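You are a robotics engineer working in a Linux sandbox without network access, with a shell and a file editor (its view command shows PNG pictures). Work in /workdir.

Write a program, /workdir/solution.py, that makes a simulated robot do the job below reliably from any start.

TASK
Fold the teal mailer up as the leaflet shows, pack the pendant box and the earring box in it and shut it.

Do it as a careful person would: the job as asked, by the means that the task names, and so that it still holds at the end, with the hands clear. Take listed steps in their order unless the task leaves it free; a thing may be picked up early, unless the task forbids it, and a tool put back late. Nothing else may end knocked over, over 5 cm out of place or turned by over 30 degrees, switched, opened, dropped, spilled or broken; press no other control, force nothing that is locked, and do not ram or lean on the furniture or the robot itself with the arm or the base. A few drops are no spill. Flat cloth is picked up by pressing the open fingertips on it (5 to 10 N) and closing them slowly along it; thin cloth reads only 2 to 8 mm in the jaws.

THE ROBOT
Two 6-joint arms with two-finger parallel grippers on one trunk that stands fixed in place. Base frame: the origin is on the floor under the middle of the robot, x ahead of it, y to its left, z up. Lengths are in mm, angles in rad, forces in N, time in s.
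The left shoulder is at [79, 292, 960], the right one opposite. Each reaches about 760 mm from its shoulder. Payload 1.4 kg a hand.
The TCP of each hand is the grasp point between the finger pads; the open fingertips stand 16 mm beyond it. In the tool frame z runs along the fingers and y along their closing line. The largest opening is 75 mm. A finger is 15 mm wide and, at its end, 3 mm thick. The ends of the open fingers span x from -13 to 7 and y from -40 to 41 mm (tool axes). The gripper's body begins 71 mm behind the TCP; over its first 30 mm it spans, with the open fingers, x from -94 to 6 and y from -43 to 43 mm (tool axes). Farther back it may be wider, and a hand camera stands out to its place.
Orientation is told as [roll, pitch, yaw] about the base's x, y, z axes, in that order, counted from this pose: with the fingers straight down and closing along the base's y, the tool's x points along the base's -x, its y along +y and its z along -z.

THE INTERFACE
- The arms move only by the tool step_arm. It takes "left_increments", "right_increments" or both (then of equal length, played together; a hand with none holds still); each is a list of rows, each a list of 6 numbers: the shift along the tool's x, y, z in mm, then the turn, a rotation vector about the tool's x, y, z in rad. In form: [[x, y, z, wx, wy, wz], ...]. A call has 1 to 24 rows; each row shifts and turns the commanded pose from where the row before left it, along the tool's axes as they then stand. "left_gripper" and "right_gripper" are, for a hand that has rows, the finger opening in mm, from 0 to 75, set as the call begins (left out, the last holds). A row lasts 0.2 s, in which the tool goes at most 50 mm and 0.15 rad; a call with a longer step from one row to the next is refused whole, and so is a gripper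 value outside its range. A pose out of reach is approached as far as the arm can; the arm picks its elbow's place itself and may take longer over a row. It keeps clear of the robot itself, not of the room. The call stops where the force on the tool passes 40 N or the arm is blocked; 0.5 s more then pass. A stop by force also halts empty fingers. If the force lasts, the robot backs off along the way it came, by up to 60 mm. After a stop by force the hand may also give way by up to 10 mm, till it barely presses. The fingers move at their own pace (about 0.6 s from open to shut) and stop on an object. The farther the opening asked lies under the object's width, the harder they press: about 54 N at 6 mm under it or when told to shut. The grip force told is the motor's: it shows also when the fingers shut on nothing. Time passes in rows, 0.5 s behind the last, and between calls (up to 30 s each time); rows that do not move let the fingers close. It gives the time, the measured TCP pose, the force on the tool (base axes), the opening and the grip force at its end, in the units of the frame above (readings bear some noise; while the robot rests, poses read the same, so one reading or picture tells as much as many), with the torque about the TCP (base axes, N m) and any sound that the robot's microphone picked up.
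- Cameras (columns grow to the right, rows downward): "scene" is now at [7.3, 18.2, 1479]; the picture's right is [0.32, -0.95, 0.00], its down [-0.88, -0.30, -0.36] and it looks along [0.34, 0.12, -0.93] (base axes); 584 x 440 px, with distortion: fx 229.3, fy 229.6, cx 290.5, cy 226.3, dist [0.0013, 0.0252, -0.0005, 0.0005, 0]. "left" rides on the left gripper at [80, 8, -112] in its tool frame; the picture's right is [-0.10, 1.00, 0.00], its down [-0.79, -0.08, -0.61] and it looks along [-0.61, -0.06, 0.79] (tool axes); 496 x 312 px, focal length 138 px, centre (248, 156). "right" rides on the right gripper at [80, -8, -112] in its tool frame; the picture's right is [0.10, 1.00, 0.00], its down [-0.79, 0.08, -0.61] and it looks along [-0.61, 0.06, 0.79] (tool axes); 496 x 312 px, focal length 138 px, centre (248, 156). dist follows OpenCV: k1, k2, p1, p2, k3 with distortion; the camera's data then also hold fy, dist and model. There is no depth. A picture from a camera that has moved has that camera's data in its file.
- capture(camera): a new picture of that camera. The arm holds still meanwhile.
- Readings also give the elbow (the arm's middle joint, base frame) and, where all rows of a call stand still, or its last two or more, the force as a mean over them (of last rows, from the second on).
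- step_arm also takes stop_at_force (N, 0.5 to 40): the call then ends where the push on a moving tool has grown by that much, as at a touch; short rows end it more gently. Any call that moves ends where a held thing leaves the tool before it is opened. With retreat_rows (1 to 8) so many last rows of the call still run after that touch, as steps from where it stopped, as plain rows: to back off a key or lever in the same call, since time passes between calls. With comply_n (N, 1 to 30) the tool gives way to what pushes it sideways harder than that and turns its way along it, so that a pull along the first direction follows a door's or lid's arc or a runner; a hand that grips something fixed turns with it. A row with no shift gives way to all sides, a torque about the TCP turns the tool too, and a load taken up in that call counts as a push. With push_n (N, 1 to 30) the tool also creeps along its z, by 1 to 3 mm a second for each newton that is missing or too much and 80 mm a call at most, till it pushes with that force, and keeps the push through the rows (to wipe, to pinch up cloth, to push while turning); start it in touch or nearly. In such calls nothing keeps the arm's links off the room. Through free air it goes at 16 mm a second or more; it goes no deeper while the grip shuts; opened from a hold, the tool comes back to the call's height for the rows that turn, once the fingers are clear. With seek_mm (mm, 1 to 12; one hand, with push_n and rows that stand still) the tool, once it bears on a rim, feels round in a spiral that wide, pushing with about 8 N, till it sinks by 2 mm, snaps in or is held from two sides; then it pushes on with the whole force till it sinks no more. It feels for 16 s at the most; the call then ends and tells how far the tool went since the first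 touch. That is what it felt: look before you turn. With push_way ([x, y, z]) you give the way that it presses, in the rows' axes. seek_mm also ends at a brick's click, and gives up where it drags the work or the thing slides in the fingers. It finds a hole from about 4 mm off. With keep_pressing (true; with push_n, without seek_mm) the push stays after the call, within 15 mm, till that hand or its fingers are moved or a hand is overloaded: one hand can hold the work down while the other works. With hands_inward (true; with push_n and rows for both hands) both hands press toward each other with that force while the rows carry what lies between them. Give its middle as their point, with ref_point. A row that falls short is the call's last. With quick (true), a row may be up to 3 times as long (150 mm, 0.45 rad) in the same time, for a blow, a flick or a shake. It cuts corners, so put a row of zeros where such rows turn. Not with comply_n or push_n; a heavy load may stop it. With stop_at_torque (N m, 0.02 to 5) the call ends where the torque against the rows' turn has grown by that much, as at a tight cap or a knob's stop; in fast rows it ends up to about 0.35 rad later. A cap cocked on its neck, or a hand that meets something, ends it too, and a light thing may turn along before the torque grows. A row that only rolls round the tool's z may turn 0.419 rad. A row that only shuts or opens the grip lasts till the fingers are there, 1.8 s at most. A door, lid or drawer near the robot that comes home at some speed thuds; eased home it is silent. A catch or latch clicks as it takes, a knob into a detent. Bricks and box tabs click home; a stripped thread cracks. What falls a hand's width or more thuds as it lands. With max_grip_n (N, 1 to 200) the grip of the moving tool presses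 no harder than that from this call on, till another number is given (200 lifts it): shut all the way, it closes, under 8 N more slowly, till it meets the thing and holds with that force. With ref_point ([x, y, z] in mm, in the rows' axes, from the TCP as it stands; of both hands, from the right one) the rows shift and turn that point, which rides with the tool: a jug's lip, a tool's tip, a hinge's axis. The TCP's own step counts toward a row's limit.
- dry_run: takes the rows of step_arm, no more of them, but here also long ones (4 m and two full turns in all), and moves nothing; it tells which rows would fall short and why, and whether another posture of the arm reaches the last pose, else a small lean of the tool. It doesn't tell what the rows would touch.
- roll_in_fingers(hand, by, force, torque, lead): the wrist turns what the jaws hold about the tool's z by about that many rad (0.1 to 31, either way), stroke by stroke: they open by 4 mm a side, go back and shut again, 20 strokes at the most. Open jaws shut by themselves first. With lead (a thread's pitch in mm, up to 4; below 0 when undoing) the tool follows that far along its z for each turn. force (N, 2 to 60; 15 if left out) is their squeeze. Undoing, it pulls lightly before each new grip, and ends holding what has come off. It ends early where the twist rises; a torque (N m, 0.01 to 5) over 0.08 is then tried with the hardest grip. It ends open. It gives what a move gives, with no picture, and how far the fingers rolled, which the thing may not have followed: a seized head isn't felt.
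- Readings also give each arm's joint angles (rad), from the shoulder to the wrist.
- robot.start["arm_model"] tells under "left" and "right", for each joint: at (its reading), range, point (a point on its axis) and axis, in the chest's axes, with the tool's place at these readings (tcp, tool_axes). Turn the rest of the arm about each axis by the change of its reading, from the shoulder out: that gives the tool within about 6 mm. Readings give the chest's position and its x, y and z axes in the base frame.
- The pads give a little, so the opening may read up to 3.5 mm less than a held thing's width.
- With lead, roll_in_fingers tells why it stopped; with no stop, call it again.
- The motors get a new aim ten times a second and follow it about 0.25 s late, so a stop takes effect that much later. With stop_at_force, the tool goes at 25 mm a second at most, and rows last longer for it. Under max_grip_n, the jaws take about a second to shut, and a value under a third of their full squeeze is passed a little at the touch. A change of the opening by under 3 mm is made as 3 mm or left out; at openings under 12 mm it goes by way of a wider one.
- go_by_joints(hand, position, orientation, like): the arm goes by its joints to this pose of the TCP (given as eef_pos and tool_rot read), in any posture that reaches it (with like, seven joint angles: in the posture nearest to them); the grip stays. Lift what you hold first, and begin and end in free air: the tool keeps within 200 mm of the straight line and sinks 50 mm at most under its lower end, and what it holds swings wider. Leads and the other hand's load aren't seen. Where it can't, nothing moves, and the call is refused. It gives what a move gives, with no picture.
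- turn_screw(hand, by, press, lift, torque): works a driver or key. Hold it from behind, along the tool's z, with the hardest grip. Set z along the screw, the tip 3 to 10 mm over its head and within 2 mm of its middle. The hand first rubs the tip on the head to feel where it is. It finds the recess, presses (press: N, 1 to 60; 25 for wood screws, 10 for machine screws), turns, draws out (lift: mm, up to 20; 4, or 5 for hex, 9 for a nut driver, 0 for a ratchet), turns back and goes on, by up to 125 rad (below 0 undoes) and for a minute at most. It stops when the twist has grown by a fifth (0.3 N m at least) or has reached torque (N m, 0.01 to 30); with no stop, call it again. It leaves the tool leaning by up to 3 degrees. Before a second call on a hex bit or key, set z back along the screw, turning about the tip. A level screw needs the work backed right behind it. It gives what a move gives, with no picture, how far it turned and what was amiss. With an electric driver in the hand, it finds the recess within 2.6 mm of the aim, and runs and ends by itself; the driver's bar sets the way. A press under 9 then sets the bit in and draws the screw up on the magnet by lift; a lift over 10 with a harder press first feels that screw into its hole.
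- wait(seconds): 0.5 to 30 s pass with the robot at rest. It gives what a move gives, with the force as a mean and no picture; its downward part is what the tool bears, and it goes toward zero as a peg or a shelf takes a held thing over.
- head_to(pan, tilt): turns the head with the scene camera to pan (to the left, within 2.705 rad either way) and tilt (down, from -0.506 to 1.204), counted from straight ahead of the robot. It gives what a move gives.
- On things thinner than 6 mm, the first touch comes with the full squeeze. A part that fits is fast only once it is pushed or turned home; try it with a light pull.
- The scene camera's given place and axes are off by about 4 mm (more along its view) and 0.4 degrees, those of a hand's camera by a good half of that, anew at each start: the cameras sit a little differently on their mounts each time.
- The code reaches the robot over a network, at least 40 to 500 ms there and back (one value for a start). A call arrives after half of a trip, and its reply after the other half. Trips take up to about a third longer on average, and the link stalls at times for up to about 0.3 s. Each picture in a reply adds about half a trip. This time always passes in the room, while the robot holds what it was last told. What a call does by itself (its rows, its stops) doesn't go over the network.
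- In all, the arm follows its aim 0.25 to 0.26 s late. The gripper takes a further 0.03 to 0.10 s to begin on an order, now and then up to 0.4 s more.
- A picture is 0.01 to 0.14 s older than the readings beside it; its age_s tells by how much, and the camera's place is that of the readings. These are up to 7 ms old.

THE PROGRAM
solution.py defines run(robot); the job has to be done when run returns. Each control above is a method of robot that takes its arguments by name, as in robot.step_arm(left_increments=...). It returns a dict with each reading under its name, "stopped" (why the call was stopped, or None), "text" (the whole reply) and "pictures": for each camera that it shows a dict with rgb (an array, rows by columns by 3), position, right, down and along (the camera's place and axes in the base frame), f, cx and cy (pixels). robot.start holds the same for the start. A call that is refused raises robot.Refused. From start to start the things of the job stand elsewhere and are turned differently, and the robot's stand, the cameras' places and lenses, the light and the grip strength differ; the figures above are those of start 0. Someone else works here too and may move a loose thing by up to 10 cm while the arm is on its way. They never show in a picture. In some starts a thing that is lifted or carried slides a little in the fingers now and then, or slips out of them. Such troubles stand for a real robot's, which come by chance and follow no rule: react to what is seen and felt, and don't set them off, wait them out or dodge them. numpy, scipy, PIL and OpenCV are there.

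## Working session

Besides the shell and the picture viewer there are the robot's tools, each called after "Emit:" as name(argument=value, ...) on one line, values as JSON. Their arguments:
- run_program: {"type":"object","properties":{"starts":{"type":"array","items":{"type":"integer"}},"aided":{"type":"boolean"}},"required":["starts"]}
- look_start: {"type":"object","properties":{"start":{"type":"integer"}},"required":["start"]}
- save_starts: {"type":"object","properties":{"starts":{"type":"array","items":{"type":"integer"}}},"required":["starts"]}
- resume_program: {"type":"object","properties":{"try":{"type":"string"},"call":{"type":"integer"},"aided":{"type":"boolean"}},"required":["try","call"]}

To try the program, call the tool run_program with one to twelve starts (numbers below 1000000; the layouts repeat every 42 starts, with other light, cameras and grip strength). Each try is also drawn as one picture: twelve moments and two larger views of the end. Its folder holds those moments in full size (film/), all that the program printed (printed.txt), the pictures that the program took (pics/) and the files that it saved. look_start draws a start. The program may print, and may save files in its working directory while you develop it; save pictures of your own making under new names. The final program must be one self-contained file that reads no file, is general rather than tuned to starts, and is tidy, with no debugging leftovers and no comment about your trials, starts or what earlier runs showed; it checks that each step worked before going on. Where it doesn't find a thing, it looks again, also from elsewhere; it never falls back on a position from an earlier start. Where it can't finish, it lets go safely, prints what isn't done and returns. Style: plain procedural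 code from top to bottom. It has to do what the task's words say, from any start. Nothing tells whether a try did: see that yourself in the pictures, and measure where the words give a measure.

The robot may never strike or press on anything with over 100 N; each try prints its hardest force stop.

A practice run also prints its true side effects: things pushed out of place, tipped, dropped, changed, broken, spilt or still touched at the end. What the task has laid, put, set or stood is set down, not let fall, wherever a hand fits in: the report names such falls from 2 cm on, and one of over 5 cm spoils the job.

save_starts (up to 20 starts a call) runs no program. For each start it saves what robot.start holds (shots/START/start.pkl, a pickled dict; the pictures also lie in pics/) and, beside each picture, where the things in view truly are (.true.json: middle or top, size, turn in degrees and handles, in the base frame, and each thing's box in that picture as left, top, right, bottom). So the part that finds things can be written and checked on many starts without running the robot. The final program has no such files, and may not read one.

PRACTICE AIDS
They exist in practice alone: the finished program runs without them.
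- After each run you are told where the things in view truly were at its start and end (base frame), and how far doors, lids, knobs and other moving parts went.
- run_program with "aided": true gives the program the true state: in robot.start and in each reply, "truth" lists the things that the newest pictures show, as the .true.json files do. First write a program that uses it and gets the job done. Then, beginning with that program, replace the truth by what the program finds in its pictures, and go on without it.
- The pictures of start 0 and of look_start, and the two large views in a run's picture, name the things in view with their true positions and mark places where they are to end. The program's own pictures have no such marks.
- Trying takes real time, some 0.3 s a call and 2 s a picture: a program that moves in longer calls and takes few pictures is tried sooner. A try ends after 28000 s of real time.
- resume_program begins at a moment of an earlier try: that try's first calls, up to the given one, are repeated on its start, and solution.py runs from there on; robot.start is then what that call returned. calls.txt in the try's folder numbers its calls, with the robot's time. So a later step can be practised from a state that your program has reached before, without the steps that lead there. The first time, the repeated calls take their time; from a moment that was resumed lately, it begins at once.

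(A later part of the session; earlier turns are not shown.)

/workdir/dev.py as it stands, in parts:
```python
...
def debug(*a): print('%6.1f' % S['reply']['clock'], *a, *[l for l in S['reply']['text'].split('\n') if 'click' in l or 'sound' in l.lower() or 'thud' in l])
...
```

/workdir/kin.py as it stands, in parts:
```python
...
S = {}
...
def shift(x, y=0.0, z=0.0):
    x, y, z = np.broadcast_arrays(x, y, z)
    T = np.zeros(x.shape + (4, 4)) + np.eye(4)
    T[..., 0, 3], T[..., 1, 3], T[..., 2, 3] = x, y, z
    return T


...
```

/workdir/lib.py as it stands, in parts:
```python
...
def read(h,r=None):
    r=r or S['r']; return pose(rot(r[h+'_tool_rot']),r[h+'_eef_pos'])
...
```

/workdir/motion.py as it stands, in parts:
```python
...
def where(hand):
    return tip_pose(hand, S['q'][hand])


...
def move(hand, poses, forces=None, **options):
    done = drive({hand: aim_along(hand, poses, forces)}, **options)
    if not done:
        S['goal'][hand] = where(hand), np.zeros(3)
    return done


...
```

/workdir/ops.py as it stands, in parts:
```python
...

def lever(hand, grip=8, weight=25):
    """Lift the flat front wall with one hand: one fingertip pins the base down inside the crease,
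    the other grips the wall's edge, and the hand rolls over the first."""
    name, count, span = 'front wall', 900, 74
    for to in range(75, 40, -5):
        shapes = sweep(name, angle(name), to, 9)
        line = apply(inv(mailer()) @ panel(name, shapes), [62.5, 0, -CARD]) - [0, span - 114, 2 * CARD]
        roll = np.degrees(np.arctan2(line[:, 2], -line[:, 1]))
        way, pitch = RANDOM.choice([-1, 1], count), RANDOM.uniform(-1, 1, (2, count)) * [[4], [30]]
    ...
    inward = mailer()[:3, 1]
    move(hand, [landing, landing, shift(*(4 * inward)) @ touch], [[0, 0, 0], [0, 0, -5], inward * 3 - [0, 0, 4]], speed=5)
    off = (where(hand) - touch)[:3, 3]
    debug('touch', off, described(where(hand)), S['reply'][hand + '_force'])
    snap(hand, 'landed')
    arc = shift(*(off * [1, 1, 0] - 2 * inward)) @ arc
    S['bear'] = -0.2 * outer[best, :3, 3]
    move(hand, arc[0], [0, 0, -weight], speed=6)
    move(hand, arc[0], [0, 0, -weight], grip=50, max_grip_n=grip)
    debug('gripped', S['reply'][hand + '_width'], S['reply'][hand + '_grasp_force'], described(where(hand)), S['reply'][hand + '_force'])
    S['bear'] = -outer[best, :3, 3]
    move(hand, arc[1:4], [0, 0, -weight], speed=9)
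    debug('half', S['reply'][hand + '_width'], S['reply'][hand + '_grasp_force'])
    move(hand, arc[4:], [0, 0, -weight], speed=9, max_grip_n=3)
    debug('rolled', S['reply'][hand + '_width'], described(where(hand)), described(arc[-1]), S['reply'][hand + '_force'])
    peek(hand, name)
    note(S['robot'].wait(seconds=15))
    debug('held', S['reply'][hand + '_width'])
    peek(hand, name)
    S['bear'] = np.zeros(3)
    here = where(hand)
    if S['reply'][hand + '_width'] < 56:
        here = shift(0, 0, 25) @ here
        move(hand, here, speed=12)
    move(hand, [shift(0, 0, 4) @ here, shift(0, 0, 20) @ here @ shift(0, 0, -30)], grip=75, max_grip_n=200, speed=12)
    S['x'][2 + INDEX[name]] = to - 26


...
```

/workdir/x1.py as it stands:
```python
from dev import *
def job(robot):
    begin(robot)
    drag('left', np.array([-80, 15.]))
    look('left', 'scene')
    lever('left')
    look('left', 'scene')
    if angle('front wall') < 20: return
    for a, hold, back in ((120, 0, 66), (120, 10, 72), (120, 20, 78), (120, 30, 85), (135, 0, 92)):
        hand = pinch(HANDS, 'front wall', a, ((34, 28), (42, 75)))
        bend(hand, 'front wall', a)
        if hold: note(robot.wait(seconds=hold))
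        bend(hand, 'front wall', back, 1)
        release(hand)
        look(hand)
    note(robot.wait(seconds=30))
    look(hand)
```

```bash
cd /workdir && python3 - <<'E'
s=open('ops.py').read()
s=s.replace("def lever(hand, grip=8, weight=25):","def lever(hand, grip=10, weight=25):")
s=s.replace("grip=50, max_grip_n=grip)","grip=59, max_grip_n=grip)")
s=s.replace("""    move(hand, arc[1:4], [0, 0, -weight], speed=9)
    debug('half', S['reply'][hand + '_width'], S['reply'][hand + '_grasp_force'])
    move(hand, arc[4:], [0, 0, -weight], speed=9, max_grip_n=3)
""","""    move(hand, arc[1:], [0, 0, -weight], speed=9)
""")
s=s.replace("""    here = where(hand)
    if S['reply'][hand + '_width'] < 56:
        here = shift(0, 0, 25) @ here
        move(hand, here, speed=12)
    move(hand, [shift(0, 0, 4) @ here, shift(0, 0, 20) @ here @ shift(0, 0, -30)], grip=75, max_grip_n=200, speed=12)
""","""    here = shift(0, 0, 3) @ arc[-1]
    move(hand, [here, shift(0, 0, 20) @ here @ shift(0, 0, -30)], grip=75, max_grip_n=200, speed=12)
""")
open('ops.py','w').write(s)
E
./mk.sh kin.py model.py motion.py ops.py dev.py x1.py
```

```text
(no output)
```

Emit:
run_program(starts=[15], aided=true)

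```text
start 15: the program ran to its end; ended at 172 s after 84 calls; force stops 0; side effects: none; picture: runs/031_start15/film.png
truly, at the start (base frame, mm): teal mailer middle [446.0, 45.0, 741.0], turned -75.0 degrees; pendant box middle [646.0, -106.0, 762.0], turned -159.0 degrees; teal mailer inside top [450.0, 46.0, 743.0], turned -75.0 degrees; earring box middle [674.0, -192.0, 761.0], turned -159.0 degrees; teal mailer left inner wall middle [398.0, 233.0, 741.0], turned to -0.0 degrees (shut 90.0, open 0.0); mailer leaflet middle [601.0, 436.0, 873.0], turned -47.0 degrees; teal mailer left wall top middle [406.0, 200.0, 741.0], turned to -0.0 degrees (shut 90.0, open 0.0); teal mailer left outer wall middle [415.0, 166.0, 741.0], turned to -0.0 degrees (shut 90.0, open 0.0); teal mailer left front ear middle [339.0, 133.0, 741.0], turned to -0.0 degrees (shut 90.0, open 0.0); teal mailer left back ear middle [497.0, 175.0, 741.0], turned to 0.0 degrees (shut 90.0, open 0.0)
truly, at the end (base frame, mm): teal mailer middle [448.0, 73.0, 742.0], turned -75.0 degrees; pendant box middle [646.0, -106.0, 762.0], turned -159.0 degrees; teal mailer inside top [451.0, 74.0, 743.0], turned -75.0 degrees; earring box middle [674.0, -192.0, 761.0], turned -159.0 degrees; teal mailer left front ear middle [358.0, 165.0, 770.0], turned to -0.1 degrees (shut 90.0, open 0.0); teal mailer front wall middle [387.0, 56.0, 771.0], turned to 68.6 degrees (shut 90.0, open 0.0); teal mailer left outer wall middle [415.0, 194.0, 742.0], turned to 0.0 degrees (shut 90.0, open 0.0); teal mailer left wall top middle [406.0, 227.0, 742.0], turned to 0.2 degrees (shut 90.0, open 0.0); teal mailer left inner wall middle [397.0, 260.0, 742.0], turned to 0.1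 degrees (shut 90.0, open 0.0); teal mailer left back ear middle [497.0, 203.0, 742.0], turned to 1.3 degrees (shut 90.0, open 0.0); teal mailer back wall middle [528.0, 94.0, 741.0], turned to 0.2 degrees (shut 90.0, open 0.0); teal mailer right front ear middle [416.0, -52.0, 770.0], turned to -0.6 degrees (shut 90.0, open 0.0); teal mailer right outer wall middle [480.0, -48.0, 742.0], turned to 0.1 degrees (shut 90.0, open 0.0); teal mailer right back ear middle [556.0, -15.0, 742.0], turned to 0.8 degrees (shut 90.0, open 0.0); teal mailer left lid wing middle [579.0, 217.0, 742.0], turned to 1.3 degrees (shut 90.0, open 0.0); teal mailer right wall top middle [489.0, -82.0, 742.0], turned to -0.0 degrees (shut 90.0, open 0.0)
truly, parts that move: teal mailer left inner wall turns from 90 (shut) to 0 (open) degrees: -0 at the start, -0 to 0.1 on the way, 0.1 at the end; teal mailer left wall top turns from 90 (shut) to 0 (open) degrees: -0 at the start, -0 to 0.2 on the way, 0.2 at the end; teal mailer left outer wall turns from 90 (shut) to 0 (open) degrees: -0 at the start, -0 to 1.6 on the way, 0 at the end; teal mailer left front ear turns from 90 (shut) to 0 (open) degrees: -0 at the start, -0.2 to 0.1 on the way, -0.1 at the end; teal mailer left back ear turns from 90 (shut) to 0 (open) degrees: 0 at the start, 0 to 1.5 on the way, 1.3 at the end; teal mailer front wall turns from 90 (shut) to 0 (open) degrees: 0 at the start, 0 to 116.8 on the way, 68.6 at the end; teal mailer back wall turns from 90 (shut) to 0 (open) degrees: -0 at the start, -0.4 to 1.8 on the way, 0.2 at the end; teal mailer right outer wall turns from 90 (shut) to 0 (open) degrees: -0 at the start, -0 to 0.9 on the way, 0.1 at the end
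```

```bash
cd /workdir && R=$(ls -d runs/* | tail -1); cat $R/out.txt | sed 's/?.*//' | tail -n +4
```

```text
  10.6 TRUTH look ([390.0, 56.0, 742.0], -76.0, 0)  
  10.6 lever left 65 mark 9.721369524059446 (-75.2 -77.0 1.6|y-0 l2>-96) (-75.2 -84.2 4.2|y0 l6>-92) (-75.2 -59.6 33.0|y14 l59>123)
  15.7 touch [1.4 0.  0.6] (-74.9 -75.8 4.8|y1 l6>-96) [-4.5, -1.5, 5.7]
  23.1 gripped 73.3 11.6 (-73.3 -80.2 0.7|y-0 l1>-123) [-2.9, 2.5, 25.0]
  26.8 rolled 59.8 (-77.3 -60.5 25.8|y16 l57>122) (-74.9 -60.3 33.0|y14 l59>123) [-11.1, -2.7, 24.4]
  26.8 TRUTH peek ([394.0, 59.0, 742.0], -74.0, 0) fw 57.0 
  42.5 held 59.8
  42.5 TRUTH peek ([396.0, 59.0, 742.0], -74.0, 0) fw 56.8 
  45.5 TRUTH look ([436.0, 69.0, 742.0], -75.0, 0) fw 30.3 
  45.5 pinch right front wall mark 1.9 skew 16 opening 31 (72.3 -89.1 20.8|y12 l51>-51)
  55.2 pinched 2.6 57.3 (71.3 -78.7 35.4|y12 l52>-52) [-1.1, 0.3, -1.8]
  55.2 TRUTH peek ([439.0, 70.0, 744.0], -75.0, 2) fw 41.9 bw 1.8 
  58.9 bend 120 miss 2.988279222482759 (67.8 -24.6 43.3|y-6 l41>38) (72.3 -30.6 37.7|y-8 l41>42) [-6.8, -3.4, 9.2]
  58.9 TRUTH peek ([440.0, 76.0, 743.0], -74.0, 1) fw 116.8 lbe 0.9 low 0.7 rfe -0.9 rbe 0.8 row 0.9 
  61.8 bend 66 miss -2.2026953755571714 (68.5 -77.6 41.3|y7 l37>-31) (72.3 -68.5 39.7|y6 l37>-36) [-0.4, -0.2, 2.5]
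  61.8 TRUTH peek ([427.0, 70.0, 742.0], -75.0, 0) fw 66.6 lbe 1.0 low 0.7 rfe -0.6 rbe 0.8 row 0.6 
  64.2 TRUTH look ([433.0, 66.0, 742.0], -74.0, 0) fw 58.8 lbe 1.0 rfe -0.6 rbe 0.8 
  64.2 pinch left front wall mark 10.5 skew 0 opening 24 (-64.0 -73.2 37.4|y-2 l32>-107)
  76.3 pinched 0.0 43.8 (-64.8 -71.9 37.1|y-2 l33>-106) [2.0, -2.0, 0.4]
  76.3 TRUTH peek ([460.0, 62.0, 743.0], -80.0, 1) fw 32.1 lbe 1.0 llw 0.9 rfe -0.6 rbe 0.8 
  78.8 bend 120 miss 4.3705991811098714 (-58.4 -15.4 30.5|y2 l27>111) (-64.0 -30.5 37.8|y2 l31>107) [-2.5, 1.5, 0.6]
  78.8 TRUTH peek ([489.0, 65.0, 742.0], -79.0, 0) fw 44.9 lbe 1.0 llw 0.9 rfe -0.6 rbe 0.8 
  91.4 bend 72 miss -2.7287081292726727 (-68.0 -71.8 38.2|y-3 l17>-119) (-64.0 -64.5 41.4|y-1 l20>-116) [1.7, -0.6, -1.5]
  91.4 TRUTH peek ([455.0, 71.0, 742.0], -74.0, 0) fw 37.1 lbe 1.0 llw 0.9 rfe -0.6 rbe 0.8 
  93.8 TRUTH look ([447.0, 71.0, 742.0], -72.0, 0) fw 44.9 lbe 0.9 llw 0.9 rfe -0.6 rbe 0.8 
  93.8 pinch left front wall mark 9.2 skew 8 opening 27 (-51.3 -82.0 30.2|y-4 l39>-108)
 100.3 pinched 2.6 57.7 (-51.0 -75.1 34.9|y-3 l39>-108) [0.8, -1.7, -2.1]
 100.3 TRUTH peek ([447.0, 72.0, 742.0], -72.0, 0) fw 51.8 lbe 0.9 llw 0.9 rfe -0.6 rbe 0.8 
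 103.0 bend 120 miss 3.915797207954938 (-45.5 -15.9 37.8|y3 l29>116) (-51.3 -30.6 37.7|y3 l32>112) [1.5, -0.2, 8.9]
 103.0 TRUTH peek ([466.0, 71.0, 744.0], -72.0, 1) fw 115.5 lbe 1.4 low 1.6 llw 1.4 rfe -0.6 rbe 0.8 
 125.8 bend 78 miss -1.6178496444537194 (-52.6 -66.1 41.5|y-2 l15>-138) (-51.3 -60.2 42.4|y-1 l16>-134) [0.9, -0.8, -0.4]
 125.8 TRUTH peek ([441.0, 71.0, 742.0], -73.0, 0) fw 78.5 lbe 1.3 low 0.7 llw 1.3 rfe -0.6 rbe 0.8 
 128.1 TRUTH look ([446.0, 73.0, 742.0], -73.0, 0) fw 68.2 lbe 1.3 llw 1.3 rfe -0.6 rbe 0.8 
 128.1 pinch left front wall mark 10.4 skew 0 opening 24 (-58.7 -66.8 39.8|y-2 l24>-116)
 134.3 pinched 2.6 56.6 (-58.2 -66.1 39.3|y-2 l24>-116) [1.1, -1.4, 0.4]
 134.3 TRUTH peek ([446.0, 73.0, 742.0], -73.0, 0) fw 68.1 lbe 1.3 llw 1.3 rfe -0.6 rbe 0.8 
 136.6 bend 120 miss 4.040148985837658 (-53.2 -16.3 37.1|y3 l28>114) (-58.7 -30.9 37.2|y3 l32>110) [1.7, -0.1, 8.8]
 136.6 TRUTH peek ([466.0, 73.0, 743.0], -72.0, 1) fw 115.8 lbe 1.3 low 1.1 llw 1.3 rfe -0.6 rbe 0.8 
 169.0 bend 85 miss -2.4904972509376866 (-58.7 -61.9 41.8|y-1 l11>-168) (-58.7 -55.1 42.6|y-0 l11>-154) [0.6, -1.0, -0.2]
 169.0 TRUTH peek ([439.0, 69.0, 741.0], -74.0, 0) fw 86.5 lbe 1.3 low 0.7 llw 1.3 rfe -0.6 rbe 0.8 row 0.5 
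 171.4 TRUTH look ([448.0, 73.0, 742.0], -75.0, 0) fw 68.6 lbe 1.3 llw 1.3 rfe -0.6 rbe 0.8 
Traceback (most recent call last):
  File "solution.py", line 788, in run
    try: job(robot)
         ~~~^^^^^^^
  File "solution.py", line 800, in job
    hand = pinch(HANDS, 'front wall', a, ((34, 28), (42, 75)))
  File "solution.py", line 706, in pinch
    raise Trouble('no hand can take the ' + name)
<run_path>.Trouble: no hand can take the front wall
```

```bash
cd /workdir; ls; R=$(ls -d runs/* | tail -1); echo $R; sed 's/?.*//' $R/out.txt | head -120
```

```text
__pycache__
cal0.py
colfit.py
crop.py
dev.py
fake.py
fit0.py
kin.py
lib.py
mk.sh
model.py
mont.py
motion.py
old
ops.py
pics
prim.py
runs
shots
solution.py
spheres.npy
start0
tmp
util.py
x0.py
x1.py
x2.py
runs/031_start15
   0.0 TRUTH  ([446.0, 45.0, 741.0], -75.0, 0)  
   6.0 press (-14.2 -15.9 2.8|y-21 l2>-158) [1.1, -0.6, 8.8] [ 0.1 -0.3 -0.7  1.7 -1.  -0.1]
   8.6 dragged (-46.7 -85.3 3.3|y-22 l2>-146) (-50.7 -88.0 3.1|y-21 l2>-127) [5.1, -0.5, 8.1]
  10.6 TRUTH look ([390.0, 56.0, 742.0], -76.0, 0)  
  10.6 lever left 65 mark 9.721369524059446 (-75.2 -77.0 1.6|y-0 l2>-96) (-75.2 -84.2 4.2|y0 l6>-92) (-75.2 -59.6 33.0|y14 l59>123)
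  15.7 touch [1.4 0.  0.6] (-74.9 -75.8 4.8|y1 l6>-96) [-4.5, -1.5, 5.7]
  23.1 gripped 73.3 11.6 (-73.3 -80.2 0.7|y-0 l1>-123) [-2.9, 2.5, 25.0]
  26.8 rolled 59.8 (-77.3 -60.5 25.8|y16 l57>122) (-74.9 -60.3 33.0|y14 l59>123) [-11.1, -2.7, 24.4]
  26.8 TRUTH peek ([394.0, 59.0, 742.0], -74.0, 0) fw 57.0 
  42.5 held 59.8
  42.5 TRUTH peek ([396.0, 59.0, 742.0], -74.0, 0) fw 56.8 
  45.5 TRUTH look ([436.0, 69.0, 742.0], -75.0, 0) fw 30.3 
  45.5 pinch right front wall mark 1.9 skew 16 opening 31 (72.3 -89.1 20.8|y12 l51>-51)
  55.2 pinched 2.6 57.3 (71.3 -78.7 35.4|y12 l52>-52) [-1.1, 0.3, -1.8]
  55.2 TRUTH peek ([439.0, 70.0, 744.0], -75.0, 2) fw 41.9 bw 1.8 
  58.9 bend 120 miss 2.988279222482759 (67.8 -24.6 43.3|y-6 l41>38) (72.3 -30.6 37.7|y-8 l41>42) [-6.8, -3.4, 9.2]
  58.9 TRUTH peek ([440.0, 76.0, 743.0], -74.0, 1) fw 116.8 lbe 0.9 low 0.7 rfe -0.9 rbe 0.8 row 0.9 
  61.8 bend 66 miss -2.2026953755571714 (68.5 -77.6 41.3|y7 l37>-31) (72.3 -68.5 39.7|y6 l37>-36) [-0.4, -0.2, 2.5]
  61.8 TRUTH peek ([427.0, 70.0, 742.0], -75.0, 0) fw 66.6 lbe 1.0 low 0.7 rfe -0.6 rbe 0.8 row 0.6 
  64.2 TRUTH look ([433.0, 66.0, 742.0], -74.0, 0) fw 58.8 lbe 1.0 rfe -0.6 rbe 0.8 
  64.2 pinch left front wall mark 10.5 skew 0 opening 24 (-64.0 -73.2 37.4|y-2 l32>-107)
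  76.3 pinched 0.0 43.8 (-64.8 -71.9 37.1|y-2 l33>-106) [2.0, -2.0, 0.4]
  76.3 TRUTH peek ([460.0, 62.0, 743.0], -80.0, 1) fw 32.1 lbe 1.0 llw 0.9 rfe -0.6 rbe 0.8 
  78.8 bend 120 miss 4.3705991811098714 (-58.4 -15.4 30.5|y2 l27>111) (-64.0 -30.5 37.8|y2 l31>107) [-2.5, 1.5, 0.6]
  78.8 TRUTH peek ([489.0, 65.0, 742.0], -79.0, 0) fw 44.9 lbe 1.0 llw 0.9 rfe -0.6 rbe 0.8 
  91.4 bend 72 miss -2.7287081292726727 (-68.0 -71.8 38.2|y-3 l17>-119) (-64.0 -64.5 41.4|y-1 l20>-116) [1.7, -0.6, -1.5]
  91.4 TRUTH peek ([455.0, 71.0, 742.0], -74.0, 0) fw 37.1 lbe 1.0 llw 0.9 rfe -0.6 rbe 0.8 
  93.8 TRUTH look ([447.0, 71.0, 742.0], -72.0, 0) fw 44.9 lbe 0.9 llw 0.9 rfe -0.6 rbe 0.8 
  93.8 pinch left front wall mark 9.2 skew 8 opening 27 (-51.3 -82.0 30.2|y-4 l39>-108)
 100.3 pinched 2.6 57.7 (-51.0 -75.1 34.9|y-3 l39>-108) [0.8, -1.7, -2.1]
 100.3 TRUTH peek ([447.0, 72.0, 742.0], -72.0, 0) fw 51.8 lbe 0.9 llw 0.9 rfe -0.6 rbe 0.8 
 103.0 bend 120 miss 3.915797207954938 (-45.5 -15.9 37.8|y3 l29>116) (-51.3 -30.6 37.7|y3 l32>112) [1.5, -0.2, 8.9]
 103.0 TRUTH peek ([466.0, 71.0, 744.0], -72.0, 1) fw 115.5 lbe 1.4 low 1.6 llw 1.4 rfe -0.6 rbe 0.8 
 125.8 bend 78 miss -1.6178496444537194 (-52.6 -66.1 41.5|y-2 l15>-138) (-51.3 -60.2 42.4|y-1 l16>-134) [0.9, -0.8, -0.4]
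 125.8 TRUTH peek ([441.0, 71.0, 742.0], -73.0, 0) fw 78.5 lbe 1.3 low 0.7 llw 1.3 rfe -0.6 rbe 0.8 
 128.1 TRUTH look ([446.0, 73.0, 742.0], -73.0, 0) fw 68.2 lbe 1.3 llw 1.3 rfe -0.6 rbe 0.8 
 128.1 pinch left front wall mark 10.4 skew 0 opening 24 (-58.7 -66.8 39.8|y-2 l24>-116)
 134.3 pinched 2.6 56.6 (-58.2 -66.1 39.3|y-2 l24>-116) [1.1, -1.4, 0.4]
 134.3 TRUTH peek ([446.0, 73.0, 742.0], -73.0, 0) fw 68.1 lbe 1.3 llw 1.3 rfe -0.6 rbe 0.8 
 136.6 bend 120 miss 4.040148985837658 (-53.2 -16.3 37.1|y3 l28>114) (-58.7 -30.9 37.2|y3 l32>110) [1.7, -0.1, 8.8]
 136.6 TRUTH peek ([466.0, 73.0, 743.0], -72.0, 1) fw 115.8 lbe 1.3 low 1.1 llw 1.3 rfe -0.6 rbe 0.8 
 169.0 bend 85 miss -2.4904972509376866 (-58.7 -61.9 41.8|y-1 l11>-168) (-58.7 -55.1 42.6|y-0 l11>-154) [0.6, -1.0, -0.2]
 169.0 TRUTH peek ([439.0, 69.0, 741.0], -74.0, 0) fw 86.5 lbe 1.3 low 0.7 llw 1.3 rfe -0.6 rbe 0.8 row 0.5 
 171.4 TRUTH look ([448.0, 73.0, 742.0], -75.0, 0) fw 68.6 lbe 1.3 llw 1.3 rfe -0.6 rbe 0.8 
Traceback (most recent call last):
  File "solution.py", line 788, in run
    try: job(robot)
         ~~~^^^^^^^
  File "solution.py", line 800, in job
    hand = pinch(HANDS, 'front wall', a, ((34, 28), (42, 75)))
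  File "solution.py", line 706, in pinch
    raise Trouble('no hand can take the ' + name)
<run_path>.Trouble: no hand can take the front wall
```

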